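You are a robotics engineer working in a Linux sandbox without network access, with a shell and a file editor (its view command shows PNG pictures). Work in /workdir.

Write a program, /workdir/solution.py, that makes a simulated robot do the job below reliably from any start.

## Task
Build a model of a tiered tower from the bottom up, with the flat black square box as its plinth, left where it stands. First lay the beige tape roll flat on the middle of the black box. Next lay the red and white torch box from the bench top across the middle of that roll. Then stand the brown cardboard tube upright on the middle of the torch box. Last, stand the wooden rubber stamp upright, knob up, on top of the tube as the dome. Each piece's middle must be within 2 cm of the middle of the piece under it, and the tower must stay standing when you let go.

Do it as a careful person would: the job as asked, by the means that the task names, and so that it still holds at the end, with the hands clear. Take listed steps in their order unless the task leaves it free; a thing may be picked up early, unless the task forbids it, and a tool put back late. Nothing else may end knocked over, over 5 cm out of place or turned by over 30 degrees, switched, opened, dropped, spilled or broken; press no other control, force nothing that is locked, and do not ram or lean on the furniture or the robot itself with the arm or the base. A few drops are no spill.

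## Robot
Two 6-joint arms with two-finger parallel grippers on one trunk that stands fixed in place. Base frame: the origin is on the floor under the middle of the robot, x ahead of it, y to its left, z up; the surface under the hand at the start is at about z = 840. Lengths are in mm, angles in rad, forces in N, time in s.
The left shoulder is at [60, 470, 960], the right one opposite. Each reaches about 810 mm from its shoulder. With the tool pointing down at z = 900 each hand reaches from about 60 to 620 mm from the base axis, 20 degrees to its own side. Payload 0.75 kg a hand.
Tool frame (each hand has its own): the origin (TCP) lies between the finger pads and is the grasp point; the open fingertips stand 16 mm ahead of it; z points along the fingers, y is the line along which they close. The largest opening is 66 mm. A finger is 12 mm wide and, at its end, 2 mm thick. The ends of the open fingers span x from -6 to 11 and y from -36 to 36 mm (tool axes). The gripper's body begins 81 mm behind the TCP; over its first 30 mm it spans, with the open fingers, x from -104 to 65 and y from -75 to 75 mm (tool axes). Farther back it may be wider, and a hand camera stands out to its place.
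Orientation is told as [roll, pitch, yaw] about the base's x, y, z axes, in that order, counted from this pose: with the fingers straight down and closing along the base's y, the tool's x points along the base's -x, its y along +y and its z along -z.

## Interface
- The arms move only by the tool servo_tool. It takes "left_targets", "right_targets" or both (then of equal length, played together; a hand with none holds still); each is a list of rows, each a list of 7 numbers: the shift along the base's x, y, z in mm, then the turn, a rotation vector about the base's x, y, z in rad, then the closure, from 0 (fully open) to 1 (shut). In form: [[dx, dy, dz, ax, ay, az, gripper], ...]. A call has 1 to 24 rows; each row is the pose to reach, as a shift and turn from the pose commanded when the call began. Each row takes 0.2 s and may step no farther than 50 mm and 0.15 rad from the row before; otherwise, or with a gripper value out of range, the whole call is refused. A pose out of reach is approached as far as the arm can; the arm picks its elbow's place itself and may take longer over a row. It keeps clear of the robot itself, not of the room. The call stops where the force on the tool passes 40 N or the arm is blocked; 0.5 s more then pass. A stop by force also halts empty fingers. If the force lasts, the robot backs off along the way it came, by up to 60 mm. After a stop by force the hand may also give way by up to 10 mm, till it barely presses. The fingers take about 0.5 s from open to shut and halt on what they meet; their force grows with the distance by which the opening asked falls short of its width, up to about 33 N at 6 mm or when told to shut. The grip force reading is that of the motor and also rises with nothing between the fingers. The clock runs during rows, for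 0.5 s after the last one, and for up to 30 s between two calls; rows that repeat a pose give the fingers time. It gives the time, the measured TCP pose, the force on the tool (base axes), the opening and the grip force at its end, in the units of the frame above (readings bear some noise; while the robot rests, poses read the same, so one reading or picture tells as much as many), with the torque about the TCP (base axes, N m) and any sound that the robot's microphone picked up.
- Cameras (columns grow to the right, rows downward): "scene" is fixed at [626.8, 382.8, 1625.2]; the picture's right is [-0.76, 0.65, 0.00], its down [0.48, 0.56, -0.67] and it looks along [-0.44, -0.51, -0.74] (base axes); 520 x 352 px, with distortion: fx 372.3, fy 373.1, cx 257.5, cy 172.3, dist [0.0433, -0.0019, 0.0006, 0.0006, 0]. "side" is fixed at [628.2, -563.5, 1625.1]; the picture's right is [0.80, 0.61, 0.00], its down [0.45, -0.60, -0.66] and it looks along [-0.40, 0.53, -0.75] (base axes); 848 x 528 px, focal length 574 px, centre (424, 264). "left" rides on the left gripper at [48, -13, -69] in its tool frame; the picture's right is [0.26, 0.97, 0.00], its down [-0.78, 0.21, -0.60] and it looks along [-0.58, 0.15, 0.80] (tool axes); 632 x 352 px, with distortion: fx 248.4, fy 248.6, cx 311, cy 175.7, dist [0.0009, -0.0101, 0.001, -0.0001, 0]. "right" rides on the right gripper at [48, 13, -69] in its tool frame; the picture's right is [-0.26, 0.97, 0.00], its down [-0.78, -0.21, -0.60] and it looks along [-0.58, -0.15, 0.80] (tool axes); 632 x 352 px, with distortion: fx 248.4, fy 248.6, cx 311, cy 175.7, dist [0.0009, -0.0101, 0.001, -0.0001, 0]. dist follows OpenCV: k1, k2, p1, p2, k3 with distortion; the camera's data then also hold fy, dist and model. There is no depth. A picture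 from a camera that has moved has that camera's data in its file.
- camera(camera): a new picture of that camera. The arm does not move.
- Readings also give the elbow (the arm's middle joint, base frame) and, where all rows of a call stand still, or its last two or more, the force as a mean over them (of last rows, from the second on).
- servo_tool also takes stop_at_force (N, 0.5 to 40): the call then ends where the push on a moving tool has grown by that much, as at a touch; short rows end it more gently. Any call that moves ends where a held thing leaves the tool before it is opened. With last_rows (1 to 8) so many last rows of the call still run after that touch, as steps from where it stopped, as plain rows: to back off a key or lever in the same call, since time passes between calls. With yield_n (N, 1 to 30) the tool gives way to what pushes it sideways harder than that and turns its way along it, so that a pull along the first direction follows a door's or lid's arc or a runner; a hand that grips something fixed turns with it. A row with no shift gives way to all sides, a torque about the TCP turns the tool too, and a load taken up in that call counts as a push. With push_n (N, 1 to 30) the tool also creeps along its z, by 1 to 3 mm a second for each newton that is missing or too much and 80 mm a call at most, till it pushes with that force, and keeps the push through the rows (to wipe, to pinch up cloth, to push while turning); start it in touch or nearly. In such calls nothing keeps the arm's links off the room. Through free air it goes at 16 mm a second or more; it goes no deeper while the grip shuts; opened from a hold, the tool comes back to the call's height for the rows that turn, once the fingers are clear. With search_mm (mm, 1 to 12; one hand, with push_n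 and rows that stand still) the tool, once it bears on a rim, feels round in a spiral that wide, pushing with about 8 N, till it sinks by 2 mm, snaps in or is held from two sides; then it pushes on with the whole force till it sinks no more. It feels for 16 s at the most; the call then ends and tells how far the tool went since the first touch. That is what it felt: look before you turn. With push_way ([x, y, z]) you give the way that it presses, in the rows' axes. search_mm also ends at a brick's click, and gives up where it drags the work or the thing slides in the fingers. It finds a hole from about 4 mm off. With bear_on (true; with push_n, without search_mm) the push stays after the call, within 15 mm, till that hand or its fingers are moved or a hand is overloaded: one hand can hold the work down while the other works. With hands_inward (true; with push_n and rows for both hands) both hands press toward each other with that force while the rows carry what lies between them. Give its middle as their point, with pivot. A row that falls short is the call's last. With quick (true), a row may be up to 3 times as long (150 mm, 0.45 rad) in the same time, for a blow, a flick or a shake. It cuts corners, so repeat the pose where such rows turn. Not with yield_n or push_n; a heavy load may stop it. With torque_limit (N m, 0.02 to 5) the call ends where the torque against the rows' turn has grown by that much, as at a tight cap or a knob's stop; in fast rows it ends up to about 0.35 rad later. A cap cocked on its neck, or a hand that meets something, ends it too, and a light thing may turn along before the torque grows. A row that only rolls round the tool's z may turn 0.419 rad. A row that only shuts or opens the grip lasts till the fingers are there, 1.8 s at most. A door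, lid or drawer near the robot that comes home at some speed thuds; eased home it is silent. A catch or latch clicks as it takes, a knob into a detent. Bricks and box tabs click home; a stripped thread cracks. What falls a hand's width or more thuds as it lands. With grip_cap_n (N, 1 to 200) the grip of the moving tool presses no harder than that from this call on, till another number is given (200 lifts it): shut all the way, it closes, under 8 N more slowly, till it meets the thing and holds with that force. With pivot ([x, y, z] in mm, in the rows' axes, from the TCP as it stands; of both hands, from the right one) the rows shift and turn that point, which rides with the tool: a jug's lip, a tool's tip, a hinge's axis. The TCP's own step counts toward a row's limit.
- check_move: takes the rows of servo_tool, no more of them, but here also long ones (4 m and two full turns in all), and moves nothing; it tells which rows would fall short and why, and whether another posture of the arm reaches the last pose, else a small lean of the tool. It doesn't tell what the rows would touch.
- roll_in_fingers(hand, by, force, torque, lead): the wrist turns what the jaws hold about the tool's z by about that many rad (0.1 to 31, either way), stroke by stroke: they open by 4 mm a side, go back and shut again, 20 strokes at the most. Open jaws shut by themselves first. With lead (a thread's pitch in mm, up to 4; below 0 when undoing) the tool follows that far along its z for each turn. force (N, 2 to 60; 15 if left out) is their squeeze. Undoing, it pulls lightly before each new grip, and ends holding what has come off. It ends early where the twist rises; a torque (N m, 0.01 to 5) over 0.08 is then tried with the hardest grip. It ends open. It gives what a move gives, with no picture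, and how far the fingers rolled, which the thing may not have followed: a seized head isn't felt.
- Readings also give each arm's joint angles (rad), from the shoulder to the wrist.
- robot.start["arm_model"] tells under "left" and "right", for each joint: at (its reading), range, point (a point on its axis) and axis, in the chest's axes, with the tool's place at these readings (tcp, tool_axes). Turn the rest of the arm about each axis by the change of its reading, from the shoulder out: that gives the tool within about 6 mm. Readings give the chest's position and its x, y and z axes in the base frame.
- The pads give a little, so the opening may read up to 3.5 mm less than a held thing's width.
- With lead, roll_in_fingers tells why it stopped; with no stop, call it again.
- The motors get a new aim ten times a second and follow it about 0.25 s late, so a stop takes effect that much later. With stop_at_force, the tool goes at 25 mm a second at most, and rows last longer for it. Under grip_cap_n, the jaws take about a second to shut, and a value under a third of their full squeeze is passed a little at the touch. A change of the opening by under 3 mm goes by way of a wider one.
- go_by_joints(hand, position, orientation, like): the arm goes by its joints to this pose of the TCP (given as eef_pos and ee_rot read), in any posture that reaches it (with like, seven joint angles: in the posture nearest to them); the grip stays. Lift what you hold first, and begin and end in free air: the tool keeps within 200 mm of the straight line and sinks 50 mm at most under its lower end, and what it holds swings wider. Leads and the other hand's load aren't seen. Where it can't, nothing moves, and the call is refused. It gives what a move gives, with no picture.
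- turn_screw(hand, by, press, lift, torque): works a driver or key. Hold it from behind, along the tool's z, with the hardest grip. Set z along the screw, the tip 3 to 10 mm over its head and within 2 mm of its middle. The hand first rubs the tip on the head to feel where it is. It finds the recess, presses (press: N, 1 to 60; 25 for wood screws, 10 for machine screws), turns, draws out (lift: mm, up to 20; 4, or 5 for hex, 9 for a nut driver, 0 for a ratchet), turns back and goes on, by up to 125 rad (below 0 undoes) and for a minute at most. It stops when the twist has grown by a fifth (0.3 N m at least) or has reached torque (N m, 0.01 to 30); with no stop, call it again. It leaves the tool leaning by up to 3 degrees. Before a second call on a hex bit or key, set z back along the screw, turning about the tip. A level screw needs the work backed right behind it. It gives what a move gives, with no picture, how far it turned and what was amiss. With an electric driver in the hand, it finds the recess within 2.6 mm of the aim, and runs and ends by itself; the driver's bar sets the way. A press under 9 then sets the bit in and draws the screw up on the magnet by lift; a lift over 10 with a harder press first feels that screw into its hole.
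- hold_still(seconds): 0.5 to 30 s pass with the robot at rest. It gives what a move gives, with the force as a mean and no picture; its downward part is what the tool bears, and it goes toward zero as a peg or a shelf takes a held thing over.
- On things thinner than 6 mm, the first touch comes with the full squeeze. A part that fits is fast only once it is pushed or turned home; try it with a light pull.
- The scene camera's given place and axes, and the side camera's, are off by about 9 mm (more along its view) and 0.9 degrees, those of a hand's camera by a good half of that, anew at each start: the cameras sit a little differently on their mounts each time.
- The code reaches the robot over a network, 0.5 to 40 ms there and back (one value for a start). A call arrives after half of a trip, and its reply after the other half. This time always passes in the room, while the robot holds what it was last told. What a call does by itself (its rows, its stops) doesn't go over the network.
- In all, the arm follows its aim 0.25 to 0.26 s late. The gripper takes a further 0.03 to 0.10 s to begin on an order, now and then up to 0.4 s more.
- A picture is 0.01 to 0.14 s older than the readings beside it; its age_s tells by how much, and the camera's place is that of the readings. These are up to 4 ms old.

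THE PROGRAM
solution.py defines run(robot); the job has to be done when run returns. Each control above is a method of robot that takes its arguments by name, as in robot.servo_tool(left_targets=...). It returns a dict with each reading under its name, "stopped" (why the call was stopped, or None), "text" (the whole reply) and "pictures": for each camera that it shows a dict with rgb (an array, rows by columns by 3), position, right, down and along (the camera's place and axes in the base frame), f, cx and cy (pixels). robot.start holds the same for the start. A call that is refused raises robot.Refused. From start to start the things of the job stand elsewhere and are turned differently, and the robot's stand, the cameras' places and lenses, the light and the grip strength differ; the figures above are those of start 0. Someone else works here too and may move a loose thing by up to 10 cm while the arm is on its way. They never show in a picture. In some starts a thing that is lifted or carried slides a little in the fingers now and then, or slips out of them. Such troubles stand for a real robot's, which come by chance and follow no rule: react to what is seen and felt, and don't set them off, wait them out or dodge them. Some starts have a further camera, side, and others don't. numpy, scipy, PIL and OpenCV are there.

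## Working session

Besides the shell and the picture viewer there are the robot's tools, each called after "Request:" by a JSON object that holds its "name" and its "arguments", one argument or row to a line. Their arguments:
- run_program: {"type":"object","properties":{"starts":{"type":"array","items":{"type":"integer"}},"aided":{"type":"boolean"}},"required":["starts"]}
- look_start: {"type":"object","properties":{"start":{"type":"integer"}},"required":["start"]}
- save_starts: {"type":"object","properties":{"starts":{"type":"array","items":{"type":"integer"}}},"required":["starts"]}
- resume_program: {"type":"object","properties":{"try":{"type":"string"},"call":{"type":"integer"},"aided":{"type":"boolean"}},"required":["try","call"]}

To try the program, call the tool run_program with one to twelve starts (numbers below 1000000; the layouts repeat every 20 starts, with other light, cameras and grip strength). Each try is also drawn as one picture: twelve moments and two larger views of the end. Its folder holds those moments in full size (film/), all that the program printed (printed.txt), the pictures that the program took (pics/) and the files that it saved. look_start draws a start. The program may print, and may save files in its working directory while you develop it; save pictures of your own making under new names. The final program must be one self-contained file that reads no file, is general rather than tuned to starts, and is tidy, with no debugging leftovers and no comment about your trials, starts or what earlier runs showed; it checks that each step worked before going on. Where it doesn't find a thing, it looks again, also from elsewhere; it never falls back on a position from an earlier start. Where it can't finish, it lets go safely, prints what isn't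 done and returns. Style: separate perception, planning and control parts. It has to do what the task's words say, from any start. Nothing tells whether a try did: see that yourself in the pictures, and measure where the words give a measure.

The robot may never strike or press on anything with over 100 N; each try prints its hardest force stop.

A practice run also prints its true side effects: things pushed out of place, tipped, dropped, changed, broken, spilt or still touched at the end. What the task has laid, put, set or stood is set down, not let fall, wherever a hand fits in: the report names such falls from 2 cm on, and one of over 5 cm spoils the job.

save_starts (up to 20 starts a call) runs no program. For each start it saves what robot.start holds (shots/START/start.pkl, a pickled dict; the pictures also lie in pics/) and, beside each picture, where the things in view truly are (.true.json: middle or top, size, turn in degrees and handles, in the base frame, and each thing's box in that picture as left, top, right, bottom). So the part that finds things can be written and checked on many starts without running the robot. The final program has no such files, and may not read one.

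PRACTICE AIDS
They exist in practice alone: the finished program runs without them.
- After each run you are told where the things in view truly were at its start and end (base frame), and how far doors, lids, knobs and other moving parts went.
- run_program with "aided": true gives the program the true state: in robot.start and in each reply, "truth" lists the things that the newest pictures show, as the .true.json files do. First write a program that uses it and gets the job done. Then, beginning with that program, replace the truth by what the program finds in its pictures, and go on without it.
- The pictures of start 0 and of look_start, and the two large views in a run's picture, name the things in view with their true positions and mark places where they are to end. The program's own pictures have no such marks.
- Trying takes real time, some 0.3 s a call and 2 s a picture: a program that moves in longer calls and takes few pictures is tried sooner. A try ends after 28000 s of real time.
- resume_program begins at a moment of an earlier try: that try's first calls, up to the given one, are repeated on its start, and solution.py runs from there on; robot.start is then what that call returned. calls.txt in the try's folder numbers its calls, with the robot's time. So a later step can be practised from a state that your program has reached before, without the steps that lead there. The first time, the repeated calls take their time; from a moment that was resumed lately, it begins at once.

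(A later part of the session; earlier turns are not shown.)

```bash
cd /workdir && cat src/10_geometry.py src/20_models.py
```

```text
"""Builds a tiered tower on the black box: tape roll, torch box, cardboard tube, rubber stamp.

Perception fits the known shapes of the pieces to the edges in the pictures. The same fit
calibrates the arms and the cameras, whose readings are a few degrees off. Planning chooses a
hand, a grip and a route that are in reach and clear. Control moves the soft joints there.
Lengths are in mm, angles in rad, poses are 4 x 4 matrices.
"""
import functools
import itertools
from dataclasses import dataclass

import cv2
import numpy as np
from numpy.linalg import inv, norm
from scipy.ndimage import gaussian_filter1d
from scipy.spatial import ConvexHull
from scipy.spatial.transform import Rotation

HANDS = ("left", "right")
BENCH_Z = 840.0
UP = np.array([0.0, 0.0, 1.0])


class Trouble(Exception):
    """A step did not go as it should; the job takes stock and tries again."""


# ======================================================================================
# Geometry
# ======================================================================================

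def turn(vector):
    return cv2.Rodrigues(np.asarray(vector, float))[0]


def turn_of(matrix):
    return cv2.Rodrigues(np.ascontiguousarray(matrix))[0].ravel()


def frame(rotation=np.eye(3), position=(0, 0, 0)):
    pose = np.eye(4)
    pose[:3, :3], pose[:3, 3] = rotation, position
    return pose


def frame_of_axes(axes, position):
    """The pose whose x, y and z axes come nearest to the three given ones."""
    u, _, v = np.linalg.svd(np.transpose(axes))
    return frame(u @ v, position)


def apply(pose, points):
    return np.asarray(points) @ pose[:3, :3].T + pose[:3, 3]


def unit(vectors):
    return vectors / (norm(vectors, axis=-1, keepdims=True) + 1e-12)


def shifted(pose, shift):
    return frame(pose[:3, :3], pose[:3, 3] + shift)


def nudged(pose, step):
    """The pose shifted by step[:3] and turned about its own origin by step[3:]."""
    return frame(turn(step[3:]) @ pose[:3, :3], pose[:3, 3] + step[:3])


def step_between(start, end):
    return np.r_[end[:3, 3] - start[:3, 3], turn_of(end[:3, :3] @ start[:3, :3].T)]


def lean_of(pose):
    return np.arccos(np.clip(pose[2, 2], -1, 1))


def levelled(pose, position):
    """The upright pose at that position that is turned most nearly like the given one."""
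    axis = unit(np.cross(pose[:3, 2], UP))
    return frame(turn(axis * lean_of(pose)) @ pose[:3, :3], position)


def facing(heading, tilt):
    """A tool that closes level and leans from straight down by tilt, toward heading."""
    return turn(heading * UP) @ turn([0, -tilt, 0]) @ np.diag([-1.0, 1.0, -1.0])


def corners(xs, ys, zs):
    return np.stack(np.meshgrid(xs, ys, zs, indexing="ij"), -1).reshape(-1, 3).astype(float)


def circle(radius, z, count):
    angles = np.arange(count) * 2 * np.pi / count
    return np.c_[radius * np.cos(angles), radius * np.sin(angles), np.full(count, z)]


def stacked(parts):
    """Joins (points, tangents) pairs."""
    if not parts:
        return np.zeros((0, 3)), np.zeros((0, 3))
    return np.vstack([p for p, _ in parts]), np.vstack([t for _, t in parts])


def along_line(start, end, spacing):
    """Evenly spaced points within a straight edge, with its direction."""
    start, end = np.asarray(start, float), np.asarray(end, float)
    count = max(2, int(norm(end - start) / spacing))
    shares = (np.arange(count)[:, None] + 0.5) / count
    return start + shares * (end - start), np.tile(unit(end - start), (count, 1))


def skin(distance, low, high, spacing):
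    """Points on the surface of a solid that lies between two corners."""
    grid = corners(*[np.arange(a - spacing / 2, b + spacing, spacing) for a, b in zip(low, high)])
    points = grid[abs(distance(grid)) < 0.75 * spacing]
    depth = distance(points)
    outward = unit(np.transpose([distance(points + 0.1 * axis) - depth for axis in np.eye(3)]))
    points = points - depth[:, None] * outward
    return points[np.unique(np.rint(points / (0.7 * spacing)), axis=0, return_index=True)[1]]


class Convex:
    """A convex solid. Every solid tells how far points are from it and which ones it hides."""

    def __init__(self, vertices):
        self.vertices = np.asarray(vertices, float)
        planes = np.unique(ConvexHull(self.vertices).equations.round(6), axis=0)
        self.normals, self.offsets = planes[:, :3], planes[:, 3]

    def distance(self, points):
        return (points @ self.normals.T + self.offsets).max(1)

    def skin(self):
        return skin(self.distance, self.vertices.min(0), self.vertices.max(0), 22)

    def hides(self, eye, points, margin):
        outside = self.normals @ eye + self.offsets - margin
        rate = (points - eye) @ self.normals.T
        rate[abs(rate) < 1e-9] = 1e-9
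        crossing = -outside / rate
        enters = np.where(rate < 0, crossing, 0).max(1, initial=0)
        leaves = np.where(rate > 0, crossing, 1).min(1, initial=1)
        return enters < leaves


class Block(Convex):
    """A box around the z axis. Its outline is the edges of the faces turned to the eye."""

    def __init__(self, length, width, bottom, top):
        self.half = np.array([length, width, top - bottom]) / 2
        self.middle = UP * (top + bottom) / 2
        super().__init__(corners(*[(-1, 1)] * 3) * self.half + self.middle)

    def distance(self, points):
        beyond = abs(points - self.middle) - self.half
        return norm(np.maximum(beyond, 0), axis=1) + np.minimum(beyond.max(1), 0)

    def outline(self, eye, spacing):
        edges = []
        for axis, signs in itertools.product(range(3), corners([0], (-1, 1), (-1, 1))):
            side = np.roll(signs, axis)
            if ((eye - self.middle) * side > self.half).any():
                centre = self.middle + side * self.half
                half = np.eye(3)[axis] * (self.half[axis] - 1.5)
                edges.append(along_line(centre - half, centre + half, spacing))
        return stacked(edges)


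class Ring:
    """A hollow cylinder that stands on z = 0."""

    def __init__(self, outer, inner, height):
        self.outer, self.inner, self.height = outer, inner, height

    def distance(self, points):
        radius = norm(points[:, :2], axis=1)
        beyond = np.c_[np.maximum(radius - self.outer, self.inner - radius),
                       abs(points[:, 2] - self.height / 2) - self.height / 2]
        return norm(np.maximum(beyond, 0), axis=1) + np.minimum(beyond.max(1), 0)

    def hides(self, eye, points, margin):
        rays = points - eye

        def within(radius):
            a, b = (rays[:, :2] ** 2).sum(1) + 1e-12, rays[:, :2] @ eye[:2]
            root = np.sqrt(np.maximum(b * b - a * (eye[:2] @ eye[:2] - radius ** 2), 0))
            return (-b - root) / a, (-b + root) / a

        rise = np.where(abs(rays[:, 2]) < 1e-9, 1e-9, rays[:, 2])
        ends = (np.array([[-margin], [self.height + margin]]) - eye[2]) / rise
        wall, bore = within(self.outer + margin), within(self.inner - margin)
        enters = np.maximum(np.maximum(ends.min(0), wall[0]), 0)
        leaves = np.minimum(np.minimum(ends.max(0), wall[1]), 1)
        return (enters < leaves) & ((enters < bore[0]) | (leaves > bore[1]))

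    def outline(self, eye, spacing):
        edges = []
        for radius, z in itertools.product((self.outer, self.inner), (0, self.height)):
            rim = circle(radius, z, max(12, int(2 * np.pi * radius / spacing)))
            edges.append((rim, unit(np.cross(UP, rim))))
        reach = norm(eye[:2])
        for side in (-1, 1) if reach > self.outer else ():
            angle = np.arctan2(eye[1], eye[0]) + side * np.arccos(self.outer / reach)
            foot = self.outer * np.array([np.cos(angle), np.sin(angle), 0])
            edges.append(along_line(foot, foot + UP * self.height, spacing))
        return stacked(edges)


class Lathe:
    """A solid turned about the z axis, given by (height, radius) pairs."""

    def __init__(self, profile):
        self.profile = np.array(profile, float).T
        arc = np.r_[0, np.cumsum(norm(np.diff(self.profile), axis=0))]
        self.z, self.r = (np.interp(np.linspace(0, arc[-1], 80), arc, c) for c in self.profile)
        self.normal_r = np.maximum(gaussian_filter1d(np.gradient(self.z), 2), 1e-3)
        self.normal_z = -gaussian_filter1d(np.gradient(self.r), 2)

    def distance(self, points):
        z = np.clip(points[..., 2], self.z[0], self.z[-1])
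        sideways = norm(points[..., :2], axis=-1) - np.interp(z, *self.profile)
        beyond = abs(points[..., 2] - z)
        return np.where(beyond > 0, np.hypot(np.maximum(sideways, 0), beyond), sideways)

    def hides(self, eye, points, margin):
        rays = points - eye
        lengths = norm(rays, axis=1)[:, None]
        nearest = rays @ (UP * self.z.mean() - eye)[:, None] / lengths
        shares = np.clip((nearest + np.linspace(-35, 35, 24)) / lengths, 0, 1)
        return (self.distance(eye + shares[..., None] * rays[:, None]) < margin).any(1)

    def outline(self, eye, spacing):
        cosine = ((self.r - (eye[2] - self.z) * self.normal_z / self.normal_r)
                  / (norm(eye[:2]) + 1e-6))
        grazed = abs(cosine) < 1
        edges = []
        for side in (-1, 1) if grazed.sum() > 2 else ():
            angle = np.arctan2(eye[1], eye[0]) + side * np.arccos(cosine[grazed])
            outward = np.c_[np.cos(angle), np.sin(angle)]
            points = np.c_[outward * self.r[grazed, None], self.z[grazed]]
            normals = np.c_[outward * self.normal_r[grazed, None], self.normal_z[grazed]]
            arc = np.r_[0, np.cumsum(norm(np.diff(points, axis=0), axis=1))]
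            keep = np.unique(np.searchsorted(arc, np.arange(0, arc[-1], spacing)))
            edges.append((points[keep], unit(np.cross(normals, eye - points))[keep]))
        return stacked(edges)


# ======================================================================================
# Models of the pieces and of the robot
# ======================================================================================

@dataclass
class Hold:
    """Where the fingers take a piece, in its frame."""
    radius: float
    height: float
    width: float           # of the piece there
    opening: float         # of the fingers as they come and go
    tilt: float            # of the tool, as it suits the piece best
    headings: int          # of the tool, so many in a full turn


@dataclass(eq=False)
class Piece:
    """A piece of the tower. Its frame is at the middle of its foot, with z up."""
    name: str
    solids: list
    height: float
    body: np.ndarray       # points inside it
    colours: list          # ranges of (hue, paleness, lightness), see Picture.likeness
    symmetry: int          # it looks the same so many times in a turn about z; 0 if round
    hold: Hold = None
    toppled: tuple = ()    # its poses on a surface at z = 0 when it has fallen over
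    reversible: bool = True     # it may be used upside down

    def distance(self, pose, points):
        local = apply(inv(pose), points)
        return np.min([solid.distance(local) for solid in self.solids], axis=0)

    def middle(self, pose):
        return apply(pose, UP * self.height / 2)

    def top(self, pose):
        return apply(pose, UP * self.height)

    def upside_down(self, pose):
        return pose @ frame(turn([0, np.pi, 0]), UP * self.height)

    def skin(self):
        return skin(lambda points: self.distance(np.eye(4), points),
                    (-112, -112, 0), (112, 112, self.height), 7)


def lying(axis, angle, foot_height, length):
    rotation = turn(np.array(axis) * angle)
    return frame(rotation, UP * foot_height - rotation[:, 2] * [1, 1, 0] * length / 2)


PLINTH = Piece(
    "black box", [Block(199, 219, 0, 49.5)], height=50, symmetry=2,
    body=corners(np.linspace(-88, 88, 5), np.linspace(-98, 98, 5), [46]),
    colours=[((0.18, 0.6), (0.5, 1.05), (-4, -0.3))])
ROLL = Piece(
    "tape roll", [Ring(52.5, 38, 47.5)], height=48, symmetry=0,
    body=np.vstack([circle(45, 45, 16), circle(45, 20, 8)]),
    colours=[((0.18, 0.55), (0.58, 1.0), (-0.45, 1.2))],
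    hold=Hold(radius=45, height=32, width=15, opening=40, tilt=0.4, headings=24),
    toppled=(lying((0, 1, 0), np.pi / 2, 52.5, 48),))
TORCH = Piece(
    "torch box", [Block(140, 50, 0, 50)], height=50, symmetry=2,
    body=corners(np.linspace(-60, 60, 5), (-17, 0, 17), (18, 44)),
    colours=[((-3, -0.25), (0.05, 0.85), (-2.2, 0.3)), ((0.15, 0.6), (0.85, 1.2), (0.6, 1.6))],
    hold=Hold(radius=0, height=33, width=50, opening=66, tilt=0.45, headings=2),
    toppled=(lying((0, 1, 0), np.pi / 2, 70, 50),))
TUBE = Piece(
    "cardboard tube", [Ring(16.5, 13.1, 104)], height=104, symmetry=0,
    body=np.vstack([circle(10, z, 4) for z in np.linspace(10, 96, 6)]),
    colours=[((-0.15, 0.24), (0.4, 0.75), (-1.1, 0.5))],
    hold=Hold(radius=0, height=68, width=33, opening=58, tilt=0.7, headings=24),
    toppled=(lying((0, 1, 0), np.pi / 2, 16.5, 104),))
STAMP = Piece(
    "rubber stamp",
    [Block(61, 30.5, 2.3, 15.1),
     Lathe([(15.5, 8.2), (28, 7.1), (37, 7.1), (45, 9.7), (53, 14.5), (61, 15.8), (70, 14.6),
            (77.5, 7.3), (78, 0)])], height=78, symmetry=2,
    body=np.vstack([corners((-24, -8, 8, 24), (-9, 9), [12]), circle(9, 56, 5), circle(9, 68, 5),
                    corners([0], [0], (26, 38, 48))]),
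    colours=[((-0.02, 0.32), (0.42, 0.75), (-0.5, 0.9))],
    hold=Hold(radius=0, height=60, width=32, opening=56, tilt=0.8, headings=24),
    toppled=(lying((1, 0, 0), np.pi / 2, 15.8, 78), lying((0, 1, 0), 1.89, 34, 78)),
    reversible=False)
TOWER = (PLINTH, ROLL, TORCH, TUBE, STAMP)

FULL_OPENING = 66.0
PAD = np.array([3.0, 0.0, 3.0])      # the middle of the pads in the tool frame
# One finger in the tool's axes, with y counted outward from its inner face.
FINGER_EDGES = (((9.5, 0, 14.7), (0, -0.3, 14.1)),
                ((-1, 0, 11.3), (-13, 3.3, -22)),
                ((10, 2.8, 12.3), (15.9, 14.8, -16.5)))
FINGER_PARTS = (np.vstack([corners((-0.5, 10), (0, 2.3), [15]),
                           corners((-15, 18.5), (2, 19), [-27])]),
                np.vstack([corners((-14, 18), (2, 19), [-22]),
                           corners((-22, 31), (2, 40), (-38, -81))]))
FINGERS = {side: [Convex(part * [1, side, 1]) for part in FINGER_PARTS] for side in (-1, 1)}
HAND_BODY = (Convex(corners((-30, 40), (-75, 75), (-111, -81))),
             Convex(corners((-104, -30), (-32, 32), (-135, -81))),
             Convex(corners((-38, 38), (-36, 36), (-225, -111))))
CAMERA_HOUSING = Convex(corners((42, 66), (-30, 30), (-111, -66)))
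LINK = Convex(corners((-35, 35), (-35, 35), (-20, 320)))


def hand_parts(opening):
    """The hand's convex parts, each with its pose in the tool frame."""
    fingers = [(part, frame(position=(0, side * opening / 2, 0)))
               for side in (-1, 1) for part in FINGERS[side]]
    return fingers + [(part, np.eye(4)) for part in HAND_BODY]


class Kinematics:
    """Poses from joint angles and back, for an arm whose last three axes meet in a point."""
    JOINTS = [0, 1, 3, 4, 5, 6]
    WRIST_BEND = 4

    def __init__(self, model, chest):
        pick = self.JOINTS
        self.axes = unit(np.array(model["axis"])[pick]) @ chest[:3, :3].T
        self.points = apply(chest, np.array(model["point"])[pick])
        self.limits = np.array(model["range"])[pick]
        self.tool = chest @ frame_of_axes(model["tool_axes"], model["tcp"])
        self.zero = np.array(model["at"])[pick]
        straight = self.zero * [1, 1, 1, 0, 0, 0]
        self.tool, self.axes, self.points = self.chain(straight)
        self.zero = straight
        self.shoulder, self.elbow, self.wrist = self.points[[1, 2, 4]]
        self.wrist_in_tool = apply(inv(self.tool), self.wrist)
        self.upper_arm = norm(self.elbow - self.shoulder)
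        self.forearm = norm(self.wrist - self.elbow)

    def chain(self, joints):
        """The tool's pose, and every joint's axis and a point on it."""
        motion, axes, points = np.eye(4), [], []
        for axis, point, angle in zip(self.axes, self.points, joints - self.zero):
            axes.append(motion[:3, :3] @ axis)
            points.append(apply(motion, point))
            rotation = turn(axis * angle)
            motion = motion @ frame(rotation, point - rotation @ point)
        return motion @ self.tool, np.array(axes), np.array(points)

    def pose(self, joints):
        return self.chain(joints)[0]

    def heading(self, point):
        return np.arctan2(point[1] - self.shoulder[1], point[0] - self.shoulder[0])

    def slack(self, pose):
        """How much farther the wrist could stretch at this pose."""
        stretch = norm(apply(pose, self.wrist_in_tool) - self.shoulder)
        return self.upper_arm + self.forearm - stretch

    def joints(self, pose):
        """The posture with the elbow up and the wrist bent forward, or None."""
        def angle_about(axis, start, end):
            start, end = start - axis * (axis @ start), end - axis * (axis @ end)
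            return np.arctan2(np.linalg.det([axis, start, end]), start @ end)

        if self.slack(pose) < 1:
            return None
        a, b = self.upper_arm, self.forearm
        goal = apply(pose, self.wrist_in_tool) - self.shoulder
        upper, lower = self.elbow - self.shoulder, self.wrist - self.elbow
        swing = angle_about(self.axes[0], upper + lower, goal)
        bent = angle_about(self.axes[2], upper, lower)
        bend = np.arccos(np.clip((goal @ goal - a * a - b * b) / (2 * a * b), -1, 1))
        elbow = np.sign(bent) * bend - bent
        swung, folded = turn(self.axes[0] * swing), turn(self.axes[2] * elbow)
        lift = angle_about(self.axes[1], upper + folded @ lower, swung.T @ goal)
        rest = (swung @ turn(self.axes[1] * lift) @ folded).T @ pose[:3, :3] @ self.tool[:3, :3].T
        roll_axis, bend_axis, spin_axis = self.axes[3:]
        pointing = rest @ spin_axis
        wrist = np.arccos(np.clip(pointing @ spin_axis, -1, 1))
        roll = angle_about(roll_axis, turn(bend_axis * wrist) @ spin_axis, pointing)
        rest = (turn(roll_axis * roll) @ turn(bend_axis * wrist)).T @ rest
        spin = angle_about(spin_axis, bend_axis, rest @ bend_axis)
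        joints = self.zero + [swing, lift, elbow, roll, wrist, spin]
        if (joints < self.limits[:, 0] + 0.08).any() or (joints > self.limits[:, 1] - 0.08).any():
            return None
        return joints

    def links(self, joints):
        """The poses of the upper arm and of the forearm, with z along them."""
        _, axes, points = self.chain(joints)
        poses = []
        for start, end in (points[[1, 2]], points[[2, 4]]):
            along = unit(end - start)
            poses.append(frame_of_axes([np.cross(axes[1], along), axes[1], along], start))
        return poses


@dataclass
class Reading:
    """What the motors of one arm tell."""
    joints: np.ndarray
    opening: float

    @classmethod
    def of(cls, reply, hand, arm):
        """The tool's pose is told more finely than the joints, so these are worked out from it."""
        rotation = Rotation.from_euler("xyz", reply[hand + "_ee_rot"]).as_matrix() @ facing(0, 0)
        told = np.array(reply[hand + "_joint angles"])[arm.JOINTS]
        joints = arm.joints(frame(rotation, reply[hand + "_eef_pos"]))
        agree = joints is not None and abs(joints - told).max() < 0.05
        return cls(joints if agree else told, reply[hand + "_opening"])
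```

```bash
cd /workdir && cat src/30_perception.py
```

```text
# ======================================================================================
# Perception
# ======================================================================================

class Picture:
    """One picture with its lens, its edges and its colours."""
    DIRECTIONS = 12
    SPREADS = (5, 2.5, 1)      # px that an edge is smeared over, from coarse to fine
    FAINT = 2.5                # Lab units a pixel at which an edge counts half

    def __init__(self, camera, data):
        self.camera = camera
        self.focal = np.array([data["f"], data.get("fy", data["f"])])
        self.centre = np.array([data["cx"], data["cy"]])
        self.distortion = data.get("dist", np.zeros(5))
        self.pose = frame_of_axes([data["right"], data["down"], data["along"]], data["position"])
        self.rgb = np.asarray(data["rgb"], np.float32)
        self.size = np.array(self.rgb.shape[1::-1])
        self.lab = cv2.GaussianBlur(cv2.cvtColor(self.rgb / 255, cv2.COLOR_RGB2Lab), (0, 0), 0.7)
        self.bench_colour = None
        self._maps, self._likeness = None, {}

    def project(self, pose, points):
        """Pixels and depths of points, for the camera at that pose."""
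        local = (points - pose[:3, 3]) @ pose[:3, :3]
        depth = local[..., 2]
        x, y = (np.clip(local[..., i] / np.maximum(depth, 5), -1.8, 1.8) for i in (0, 1))
        k1, k2, p1, p2, k3 = self.distortion
        r = x * x + y * y
        radial = 1 + r * (k1 + r * (k2 + r * k3))
        bent = np.stack([x * radial + 2 * p1 * x * y + p2 * (r + 2 * x * x),
                         y * radial + 2 * p2 * x * y + p1 * (r + 2 * y * y)], -1)
        return bent * self.focal + self.centre, depth

    def shows(self, pixels, depth):
        return (depth > 20) & (pixels > 3).all(-1) & (pixels < self.size - 4).all(-1)

    def index(self, pixels):
        """Rows and columns of the nearest pixels."""
        whole = np.clip(np.rint(pixels).astype(int), 0, self.size - 1)
        return whole[..., 1], whole[..., 0]

    def edge_evidence(self, level, pixels, normals):
        """From 0 to 1: whether there is an edge with that normal near each pixel."""
        if self._maps is None:
            self._maps = self._edge_maps()
        angle = np.arctan2(normals[..., 1], normals[..., 0])
        direction = np.rint(angle * self.DIRECTIONS / np.pi).astype(int) % self.DIRECTIONS
        return self._maps[level][(direction, *self.index(pixels))] / 255

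    def _edge_maps(self):
        dx, dy = cv2.Sobel(self.lab, -1, 1, 0) / 8, cv2.Sobel(self.lab, -1, 0, 1) / 8
        xx, xy, yy = (cv2.transform(p, np.ones((1, 3))) for p in (dx * dx, dx * dy, dy * dy))
        maps = [[] for _ in self.SPREADS]
        for angle in np.arange(self.DIRECTIONS) * np.pi / self.DIRECTIONS:
            c, s = float(np.cos(angle)), float(np.sin(angle))
            across = np.maximum(c * c * xx + 2 * c * s * xy + s * s * yy, 0)
            along = np.maximum(xx + yy - across, 0)
            sharp = (255 * self._worth(np.sqrt(across), np.sqrt(along))).astype(np.uint8)
            for level, spread in zip(maps, self.SPREADS):
                disc = cv2.getStructuringElement(cv2.MORPH_ELLIPSE, (int(spread) * 2 + 1,) * 2)
                wide = cv2.dilate(sharp, disc) if spread > 1 else sharp
                level.append(cv2.GaussianBlur(wide, (0, 0), 0.6 * spread))
        return np.array(maps)

    def _worth(self, across, along):
        power = np.maximum(across - 1.2 * along, 0) ** 2
        return power / (power + self.FAINT ** 2)

    def nearest_edges(self, pixels, normals, spread):
        """How far along each normal the likeliest edge lies, and the trust in it (0 to 1)."""
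        reach = np.ceil(3 * spread.max()) + 1
        offsets = np.arange(-reach, reach + 0.1, 0.5)

        def profile(aside):
            start = pixels + aside * normals[:, ::-1] * [-1, 1]
            at = (start[:, None] + offsets[:, None] * normals[:, None]).astype(np.float32)
            return cv2.remap(self.lab, at[..., 0], at[..., 1], cv2.INTER_LINEAR,
                             borderMode=cv2.BORDER_REPLICATE)

        left, middle, right = profile(-1), profile(0), profile(1)
        colours = (left + 2 * middle + right) / 4
        slope = cv2.GaussianBlur(norm(colours[:, 2:] - colours[:, :-2], axis=2), (3, 1), 0.8)
        before, here, after = slope[:, :-2], slope[:, 1:-1], slope[:, 2:]
        peak = (here > before) & (here >= after)
        curve = np.minimum(before - 2 * here + after, -1e-6)
        places = offsets[2:-2] + 0.25 * peak * (before - after) / curve
        worth = peak * self._worth(here, 0.7 * norm(right - left, axis=2)[:, 2:-2] / 2)
        worth *= np.exp(-0.5 * (places / spread[:, None]) ** 2)
        best = np.arange(len(pixels)), worth.argmax(1)
        return places[best], worth[best] / (worth[best] + 0.15)

    def wood_colour(self):
        """The typical colour of the orange bench top, or None if too little of it shows."""
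        red, green, blue = cv2.blur(self.rgb, (5, 5)).reshape(-1, 3).T
        wood = (red > 50) & (blue < 0.3 * red) & (green > 0.35 * red) & (green < 0.8 * red)
        return np.median(self.rgb.reshape(-1, 3)[wood], axis=0) if wood.mean() > 0.03 else None

    def likeness(self, piece):
        """From 0 to 1: how well each pixel's colour, told from the bench's, suits the piece."""
        if piece not in self._likeness:
            red, green, blue = cv2.split(cv2.GaussianBlur(self.rgb, (0, 0), 0.8) + 2)
            bench_red, bench_green, _ = self.bench_colour + 2
            features = (np.log(green / red * bench_red / bench_green),
                        blue / np.sqrt(red * green), np.log(green / bench_green))
            self._likeness[piece] = np.max([np.prod([
                np.clip(np.minimum(value - low, high - value) / soft + 0.7, 0, 1)
                for value, (low, high), soft in zip(features, ranges, (0.12, 0.12, 0.4))], axis=0)
                for ranges in piece.colours], axis=0)
        return self._likeness[piece]


class Belief:
    """A Gaussian belief about the arms' errors, the cameras' places and the pieces' poses."""
    JOINT_ERROR = np.radians([1.0, 1.0, 1.0, 3.0, 2.5, 1.2])
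    JOINT_SAG = np.radians([0.0, 0.1, 0.1, 0.5, 0.8, 0.0])      # for 100 mm of lever
    JOINT_WOBBLE = np.radians([0.12, 0.15, 0.15, 0.3, 0.3, 0.3])
    WOBBLE_TRAVEL = 0.5         # rad of motion over which the wobble becomes a new one

    def __init__(self, arms, readings, pictures):
        self.arms, self.readings = arms, readings
        self.values, self.slots, self.priors = {}, {}, {}
        self.covariance = np.zeros((0, 0))
        self.known = set()      # pieces whose pose is believed
        self.loose = set()      # of these, the ones that may be a good way off it
        self.holder = {}        # the hand that holds a piece; its pose is then in that tool frame
        for hand in HANDS:
            self._add(("offset", hand), np.zeros(6), self.JOINT_ERROR)
            self._add(("sag", hand), np.zeros(6), self.JOINT_SAG)
            self._add(("wobble", hand), np.zeros(6), self.JOINT_WOBBLE)
            self._add(("base", hand), np.zeros(3), [3.0] * 3)
            self._add(("tip", hand), np.zeros(3), [2.0, 2.0, 3.5])
        for name, picture in pictures.items():
            if name in HANDS:
                mount = inv(arms[name].pose(readings[name].joints)) @ picture.pose
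                self._add(("camera", name), mount, [4.5] * 3 + [0.008] * 3)
            else:
                self._add(("camera", name), picture.pose, [11.0] * 3 + [0.014] * 3)
        for piece in TOWER:
            self._add(piece, np.eye(4), np.zeros(6))

    def _add(self, key, value, spread):
        start = len(self.covariance)
        self.values[key], self.slots[key] = value, slice(start, start + len(spread))
        self.covariance = np.pad(self.covariance, (0, len(spread)))
        self.priors[key] = np.diag(np.square(spread))
        self.covariance[self.slots[key], self.slots[key]] = self.priors[key]

    def copy(self):
        twin = object.__new__(Belief)
        twin.__dict__ = {name: value.copy() for name, value in self.__dict__.items()}
        return twin

    def stepped(self, step):
        """The values after a step through the space of all unknowns."""
        values = dict(self.values)
        for key, slot in self.slots.items():
            if step[slot].any():
                old = values[key]
                values[key] = nudged(old, step[slot]) if old.ndim == 2 else old + step[slot]
        return values

    # ---- poses that follow from the belief

    def joint_error(self, hand, joints, values=None):
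        values = values or self.values
        tool, axes, points = self.arms[hand].chain(joints)
        arm = apply(tool, [0, 0, -100]) - points
        lever = (axes[:, 1] * arm[:, 0] - axes[:, 0] * arm[:, 1]) / 100
        return values["offset", hand] + values["wobble", hand] + values["sag", hand] * lever

    def tool(self, hand, values=None, joints=None):
        """Where the fingers truly are, now or at other joint readings."""
        values = values or self.values
        joints = self.readings[hand].joints if joints is None else joints
        flange = self.arms[hand].pose(joints + self.joint_error(hand, joints, values))
        return shifted(flange, values["base", hand]) @ frame(position=values["tip", hand])

    def joints_for(self, hand, pose):
        """The joint readings at which the fingers truly have that pose, or None."""
        flange = shifted(pose @ frame(position=-self.values["tip", hand]),
                         -self.values["base", hand])
        joints = self.arms[hand].joints(flange)
        return None if joints is None else joints - self.joint_error(hand, joints)

    def camera(self, name, values=None):
        values = values or self.values
        own = values["camera", name]
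        return self.tool(name, values) @ own if name in HANDS else own

    def pose(self, body, values=None):
        """The pose of a piece or of a hand."""
        values = values or self.values
        if body in HANDS:
            return self.tool(body, values)
        if body in self.holder:
            return self.tool(self.holder[body], values) @ values[body]
        return values[body]

    def pieces(self):
        return [piece for piece in TOWER if piece in self.known]

    def _derivative(self, pose_of, keys):
        """How a pose shifts and turns with each unknown."""
        pose, size = pose_of(self.values), len(self.covariance)
        columns = np.zeros((6, size))
        for key in keys:
            for i in range(size)[self.slots[key]]:
                moved = pose_of(self.stepped(1e-3 * (np.arange(size) == i)))
                columns[:, i] = step_between(pose, moved) / 1e-3
        return columns

    def _arm_keys(self, hand):
        return [(kind, hand) for kind in ("offset", "sag", "wobble", "base", "tip") if hand]

    def motion(self, body, camera):
        """How a body moves against a camera with each unknown: a twist about the origin."""
        hand = body if body in HANDS else self.holder.get(body)
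        body_keys = self._arm_keys(hand) + ([] if body in HANDS else [body])
        camera_keys = self._arm_keys(camera if camera in HANDS else None) + [("camera", camera)]
        total = 0
        for sign, keys, pose_of in ((1, body_keys, lambda v: self.pose(body, v)),
                                    (-1, camera_keys, lambda v: self.camera(camera, v))):
            if hand == camera:
                keys = [key for key in keys if key not in self._arm_keys(hand)]
            twist = self._derivative(pose_of, keys)
            twist[:3] += np.cross(pose_of(self.values)[:3, 3], twist[3:].T).T
            total = total + sign * twist
        return total

    # ---- what happens between pictures

    def read(self, readings):
        for hand in HANDS:
            travel = norm(readings[hand].joints - self.readings[hand].joints)
            kept, slot = np.exp(-travel / self.WOBBLE_TRAVEL), self.slots["wobble", hand]
            self.values["wobble", hand] = self.values["wobble", hand] * kept
            self.covariance[slot] *= kept
            self.covariance[:, slot] *= kept
            self.covariance[slot, slot] += np.diag(self.JOINT_WOBBLE ** 2 * (1 - kept ** 2))
        self.readings = readings

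    def doubt(self, piece, spread):
        """The piece may have moved by about that much (three shifts, three turns).

        A held piece moves along the tool's axes and turns about the fingertips.
        """
        motion = np.diag(np.array(spread, float))
        if piece in self.holder:
            motion[:3] += np.cross(motion[3:].T, self.values[piece][:3, 3]).T
        self.covariance[self.slots[piece], self.slots[piece]] += motion @ motion.T
        self.loose.add(piece)

    def distrust(self, camera):
        """Opens again what has been learnt about a camera and the arm that it rides on."""
        for key in self._arm_keys(camera if camera in HANDS else None) + [("camera", camera)]:
            self.covariance[self.slots[key], self.slots[key]] += self.priors[key]

    def put(self, piece, pose, spread):
        """Believes the piece to be free and near that pose, whatever was believed before."""
        self.forget(piece)
        self.known.add(piece)
        self.values[piece] = pose
        self.doubt(piece, spread)

    def forget(self, piece):
        self.known.discard(piece)
        self.loose.discard(piece)
        self.holder.pop(piece, None)
        self.covariance[self.slots[piece]] = 0
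        self.covariance[:, self.slots[piece]] = 0

    def hand_over(self, piece, hand):
        """From now on the piece moves with that hand, or, with None, stays where it is."""
        def anew(values):
            pose = self.pose(piece, values)
            return inv(self.tool(hand, values)) @ pose if hand else pose

        change = np.eye(len(self.covariance))
        keys = self._arm_keys(hand or self.holder[piece]) + [piece]
        change[self.slots[piece]] = self._derivative(anew, keys)
        self.covariance = change @ self.covariance @ change.T
        self.values[piece] = anew(self.values)
        if hand:
            self.holder[piece] = hand
        else:
            del self.holder[piece]


class View:
    """What a picture should show, by the belief."""

    def __init__(self, belief, picture, values=None):
        self.belief, self.picture = belief, picture
        self.camera = belief.camera(picture.camera, values)
        self.eye = self.camera[:3, 3]
        self.poses = {body: belief.pose(body, values) for body in [*belief.pieces(), *HANDS]}
        self.screens = [(piece, solid, inv(self.poses[piece]), -0.2)
                        for piece in belief.pieces() for solid in piece.solids]
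        for hand, reading in belief.readings.items():
            own = hand == picture.camera
            for part, place in hand_parts(reading.opening)[:4 if own else None]:
< truncated lines 303-326 >
...eight / 2)) / self.picture.focal[0]
            edges = [solid.outline(eye, spacing) for solid in body.solids]
        points, tangents = stacked(edges)
        return apply(pose, points), tangents @ pose[:3, :3].T

    def normals(self, points, tangents):
        """The pixels of edge points, the edges' normals there and the depths."""
        pixels, depth = self.picture.project(self.camera, points)
        along = unit(self.picture.project(self.camera, points + 0.05 * tangents)[0] - pixels)
        return pixels, along[..., ::-1] * [-1, 1], depth

    def edges(self, bodies, motions, gap):
        """All visible edge points: body number, pixel, normal, depth, motion with the unknowns."""
        rows = []
        for number, body in enumerate(bodies):
            points, tangents = self.outline(body, gap)
            seen = self.visible(points, body)
            points, tangents = points[seen], tangents[seen]
            pixels, normals, depth = self.normals(points, tangents)
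            shift = np.stack([self.picture.project(self.camera, points + 0.01 * axis)[0] - pixels
                              for axis in np.eye(3)], -1) / 0.01
            twist = np.concatenate([shift, np.cross(points[:, None], shift)], -1)
            rows.append((np.full(len(points), number), pixels, normals, depth,
                         twist @ motions[number]))
        return [np.concatenate(column) for column in zip(*rows)]

    def colour_match(self, piece):
        """The share of the piece that is in sight, and how well the colours there suit it."""
        points = apply(self.poses[piece], piece.body)
        seen = self.visible(points, piece, inside=True)
        if seen.sum() < 3 or self.picture.bench_colour is None:
            return seen.mean(), 0.5
        pixels, _ = self.picture.project(self.camera, points[seen])
        return seen.mean(), self.picture.likeness(piece)[self.picture.index(pixels)].mean()


class Match:
    """The belief that best lays the outlines of some bodies on the edges in a picture."""
    FEWEST_POINTS = 20

    def __init__(self, belief, picture, bodies, first_step=None):
        self.belief, self.picture, self.bodies = belief, picture, bodies
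        self.motions = [belief.motion(body, picture.camera) for body in bodies]
        spread, axes = np.linalg.eigh(belief.covariance)
        self.root = axes * np.sqrt(np.maximum(spread, 0))
        self.support = dict.fromkeys(bodies, 0.0)      # share of its outline found
        self.count = dict.fromkeys(bodies, 0)
        self.information = np.eye(len(self.root))
        self.guess = (self._search() if first_step is None
                      else np.linalg.lstsq(self.root, first_step, 1e-8)[0])
        for spread in (2.2, 1.5, 1.0, 0.8, 0.8):
            self._refine(spread)

    def _edges(self, guess, gap):
        view = View(self.belief, self.picture, self.belief.stepped(self.root @ guess))
        *rest, motion = view.edges(self.bodies, self.motions, gap)
        return *rest, motion @ self.root

    def _search(self):
        """Tries many draws from the belief and breeds the best, on ever sharper edges."""
        nothing = np.zeros(len(self.root))
        _, pixels, normals, _, motion = self._edges(nothing, 6)
        if len(pixels) < 8:
            return nothing
        keep = np.unique(np.linspace(0, len(pixels) - 1, 160).astype(int))
        pixels, normals, motion = pixels[keep], normals[keep], motion[keep].reshape(-1, len(nothing))
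        _, sizes, modes = np.linalg.svd(motion / np.sqrt(len(pixels)), full_matrices=False)
        sizes, modes = sizes[:8], modes[:8]
        if sizes[0] < 1.5:
            return nothing
        motion = motion @ modes.T
        random = np.random.default_rng(0)
        draws = random.normal(size=(2000 if sizes[0] > 5 else 400, len(sizes)))
        draws[0] = 0
        for level, scatter in ((0, 3), (0, 3), (1, 2), (1, 1.5), (1, 1.2), (2, 0.8), (2, 0.5)):
            moved = pixels + (draws @ motion.T).reshape(len(draws), -1, 2)
            found = self.picture.edge_evidence(level, moved, normals).sum(1)
            best = draws[np.argsort(0.15 * (draws ** 2).sum(1) - 3 * found / len(pixels) ** 0.5)[:25]]
            widths = 1 / np.sqrt(3 * (sizes / scatter) ** 2 + 8)
            draws = np.vstack([best, np.repeat(best, 20, 0)
                               + widths * random.normal(size=(500, len(sizes)))])
        return best[0] @ modes

    def _refine(self, spread):
        """One Gauss-Newton step toward the edges within about spread px."""
        numbers, pixels, normals, depth, motion = self._edges(self.guess, 4)
        if len(pixels) < 8:
            return
        millimetre = self.picture.focal[0] / depth
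        offsets, trust = self.picture.nearest_edges(
            pixels, normals, np.hypot(spread, np.minimum(0.35 * millimetre, 1.5)))
        weights = trust / (1.5 ** 2 + (1.2 * millimetre) ** 2)
        slopes = np.einsum("pi,pij->pj", normals, motion)
        self.information = slopes.T @ (slopes * weights[:, None]) + np.eye(len(self.guess))
        self.guess = self.guess + np.linalg.solve(
            self.information, slopes.T @ (weights * offsets) - self.guess)
        for number, body in enumerate(self.bodies):
            own = numbers == number
            self.count[body] = own.sum()
            self.support[body] = (trust[own] > 0.5).sum() / max(own.sum(), self.FEWEST_POINTS)

    def step(self):
        return self.root @ self.guess

    def surprise(self):
        return self.guess @ self.guess

    def result(self):
        belief = self.belief.copy()
        belief.values = belief.stepped(self.step())
        belief.covariance = self.root @ np.linalg.solve(self.information, self.root.T)
        belief.loose -= set(self.bodies)
        return belief


@dataclass
class Sighting:
    """What some pictures told about the pieces."""
    pictures: list
    confirmed: set      # pieces that are where they are now believed to be
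    missed: set         # pieces that should have been in plain sight, but were not

    def __add__(self, other):
        confirmed = self.confirmed | other.confirmed
        return Sighting(self.pictures + other.pictures, confirmed,
                        (self.missed | other.missed) - confirmed)


class Perception:
    """Keeps the belief true to the pictures, and finds pieces whose place is unknown."""
    # Shares of an outline that have to be found in a picture
    WEAK, FAIR, FIRM = 0.6, 0.72, 0.85
    # How far a piece may be off: three shifts and three turns
    SPOTTED = (12, 12, 0.5, 0.004, 0.004, 0.15)
    TUMBLED = (12, 12, 4, 0.08, 0.08, 0.15)
    SHOVED = ((7, 7, 0.5, 0.01, 0.01, 0.12), (30, 30, 0.5, 0.004, 0.004, 0.2))
    SLID = ((4, 1, 4, 0.03, 0.08, 0.03), (10, 2, 10, 0.08, 0.25, 0.08))
    BENCH_AREA = ((200, 800), (-640, 640))

    def __init__(self, arms, readings, pictures):
        self.belief = Belief(arms, readings, pictures)
        self.bench_colours = {}
        self.refuted = {piece: [] for piece in TOWER}      # where it was sought in vain

    def absorb(self, picture):
        """Updates the belief with a picture."""
        if self.bench_colours.get(picture.camera) is None:
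            self.bench_colours[picture.camera] = picture.wood_colour()
        picture.bench_colour = self.bench_colours[picture.camera]
        if picture.camera in HANDS and picture.camera not in self.belief.holder.values():
            self._match_together(self.belief, picture, [picture.camera])
        view = View(self.belief, picture)
        counts = {piece: view.visible(view.outline(piece, 4)[0], piece).sum()
                  for piece in self.belief.pieces()}
        in_sight = [piece for piece in counts if counts[piece] >= Match.FEWEST_POINTS]
        steady = [piece for piece in in_sight if piece not in self.belief.loose]
        confirmed = self._match_together(self.belief, picture, steady)
        if not confirmed and len(steady) >= 2:
            wary = self.belief.copy()
            wary.distrust(picture.camera)
            confirmed = self._match_together(wary, picture, steady, fewest=2)
        confirmed += [piece for piece in in_sight
                      if piece not in confirmed and self._track(picture, piece)]
        missed = {piece for piece in in_sight if piece not in confirmed and counts[piece] >= 35}
        return Sighting([picture], set(confirmed), missed)

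    def _match_together(self, belief, picture, bodies, fewest=1):
        """Matches the bodies at once, leaving out those whose outline isn't clearly there."""
        while len(bodies) >= fewest:
            match = Match(belief, picture, bodies)
            worst = min(bodies, key=match.support.get)
            if match.support[worst] >= self.FIRM:
                self.belief = match.result()
                return bodies
            bodies = [body for body in bodies if body != worst]
        return []

    def _track(self, picture, piece):
        """Matches one piece, which may have stayed, or have moved a little or a good way."""
        spreads = (np.zeros(6), *(self.SLID if piece in self.belief.holder else self.SHOVED))
        best, best_score = None, 0.0
        for rank, spread in enumerate(spreads):
            trial = self.belief.copy()
            trial.doubt(piece, spread)
            match = Match(trial, picture, [piece])
            support, trial = match.support[piece], match.result()
            score = support - 0.07 * rank
            enough = (support >= self.FAIR and match.count[piece] >= 35 if rank
                      else support >= self.WEAK)
            if enough and score > best_score and View(trial, picture).colour_match(piece)[1] > 0.3:
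                best, best_score = trial, score
            if best_score >= self.FIRM:
                break
        if best is not None:
            self.belief = best
        return best is not None

    def give_up(self, piece):
        """The piece is not where it was believed to be."""
        self.refuted[piece].append(piece.middle(self.belief.pose(piece)))
        self.belief.forget(piece)

    def find(self, picture, piece, toppled=False):
        """Searches the bench and the top of the plinth for the piece; True if it is found."""
        if picture.bench_colour is None:
            return False
        best, best_score = None, 0.0
        for pose in self._candidates(picture, piece, toppled):
            trial = self.belief.copy()
            spread = np.array(self.TUMBLED if toppled else self.SPOTTED)
            trial.put(piece, pose, spread)
            match = Match(trial, picture, [piece])
            if match.support[piece] < self.WEAK:
                continue
            trial.put(piece, pose, spread * [10, 10, 1, 1, 1, 4])
            match = Match(trial, picture, [piece], match.step())
            trial = match.result()
            share, colour = View(trial, picture).colour_match(piece)
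            score = match.support[piece] + 0.4 * colour - 0.01 * match.surprise()
            if (match.support[piece] > self.FAIR and match.count[piece] >= 30 and colour > 0.45
                    and share > 0.5 and score > best_score and self._may_be(trial, piece, picture)):
                best, best_score = trial, score
        if best is not None:
            self.belief = best
        return best is not None

    def _may_be(self, belief, piece, picture):
        """It has room there, and no closer look than this has shown that place empty."""
        pose = belief.pose(piece)
        if picture.camera not in HANDS and any(norm(piece.middle(pose) - place) < 20
                                               for place in self.refuted[piece]):
            return False
        return all(other.distance(belief.pose(other), apply(pose, piece.body)).min() > -3
                   for other in belief.pieces() if other is not piece)

    def _spots(self, spacing):
        """A grid of points on the surfaces where a piece may rest."""
        spots = corners(*[np.arange(*span, spacing) for span in self.BENCH_AREA], [BENCH_Z])
        if PLINTH in self.belief.known:
            covered = PLINTH.distance(self.belief.pose(PLINTH), spots + UP * 20) < 0
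            spots[covered, 2] += PLINTH.height
        return spots

    def _candidates(self, picture, piece, toppled):
        """The few poses where the picture has the piece's colours and roughly its outline."""
        def colour_at(pose, spots):
            pixels, depth = picture.project(view.camera, spots[:, None] + apply(pose, piece.body))
            shown = picture.shows(pixels, depth)
            return ((picture.likeness(piece)[picture.index(pixels)] * shown).sum(1)
                    / np.maximum(shown.sum(1), 0.7 * len(piece.body)))

        belief = self.belief.copy()
        belief.forget(piece)
        view, spots = View(belief, picture), self._spots(10 if piece is PLINTH else 5)
        headings = np.arange(0, 2 * np.pi, np.pi / 12)
        rests = [(np.eye(4), headings[:len(headings) // piece.symmetry] if piece.symmetry else [0])]
        rests += [(rest, headings) for rest in piece.toppled if toppled]
        found = []
        for rest, turns in rests:
            near = spots[colour_at(rest, spots) > 0.12]
            near = near[view.visible(near + UP * min(piece.height / 2, 30), piece)]
            for heading in turns:
                pose = frame(turn(UP * heading)) @ rest
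                colour = colour_at(pose, near)
                hopeful, colour = near[colour > 0.4], colour[colour > 0.4]
                tiles = np.floor(hopeful / 90) @ [1, 100, 10000]
                for tile in np.unique(tiles):
                    group = hopeful[tiles == tile]
                    scores = (self._outline_scores(view, piece, pose, group)
                              + 0.3 * colour[tiles == tile])
                    found.append((scores.max(), shifted(pose, group[scores.argmax()])))
        chosen = []
        for _, pose in sorted(found, key=lambda entry: -entry[0]):
            if len(chosen) < 4 and all(norm(piece.middle(pose) - piece.middle(other)) > 18
                                       or abs(pose[:3, 2] @ other[:3, 2]) < 0.7 for other in chosen):
                chosen.append(pose)
        return chosen

    @staticmethod
    def _outline_scores(view, piece, pose, spots):
        middle = spots.mean(0)
        placed = shifted(pose, middle)
        points, tangents = view.outline(piece, 7, placed)
        eye, local = apply(inv(placed), view.eye), apply(inv(placed), points)
        seen = ~np.any([solid.hides(eye, local, -0.8) for solid in piece.solids], axis=0)
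        pixels, normals, depth = view.normals(points[seen] + (spots - middle)[:, None], tangents[seen])
        shown = view.picture.shows(pixels, depth)
        evidence = sum(view.picture.edge_evidence(level, pixels, normals) for level in (0, 1)) / 2
        return (evidence * shown).sum(1) / np.maximum(shown.sum(1), 0.7 * seen.sum() + 1)
```

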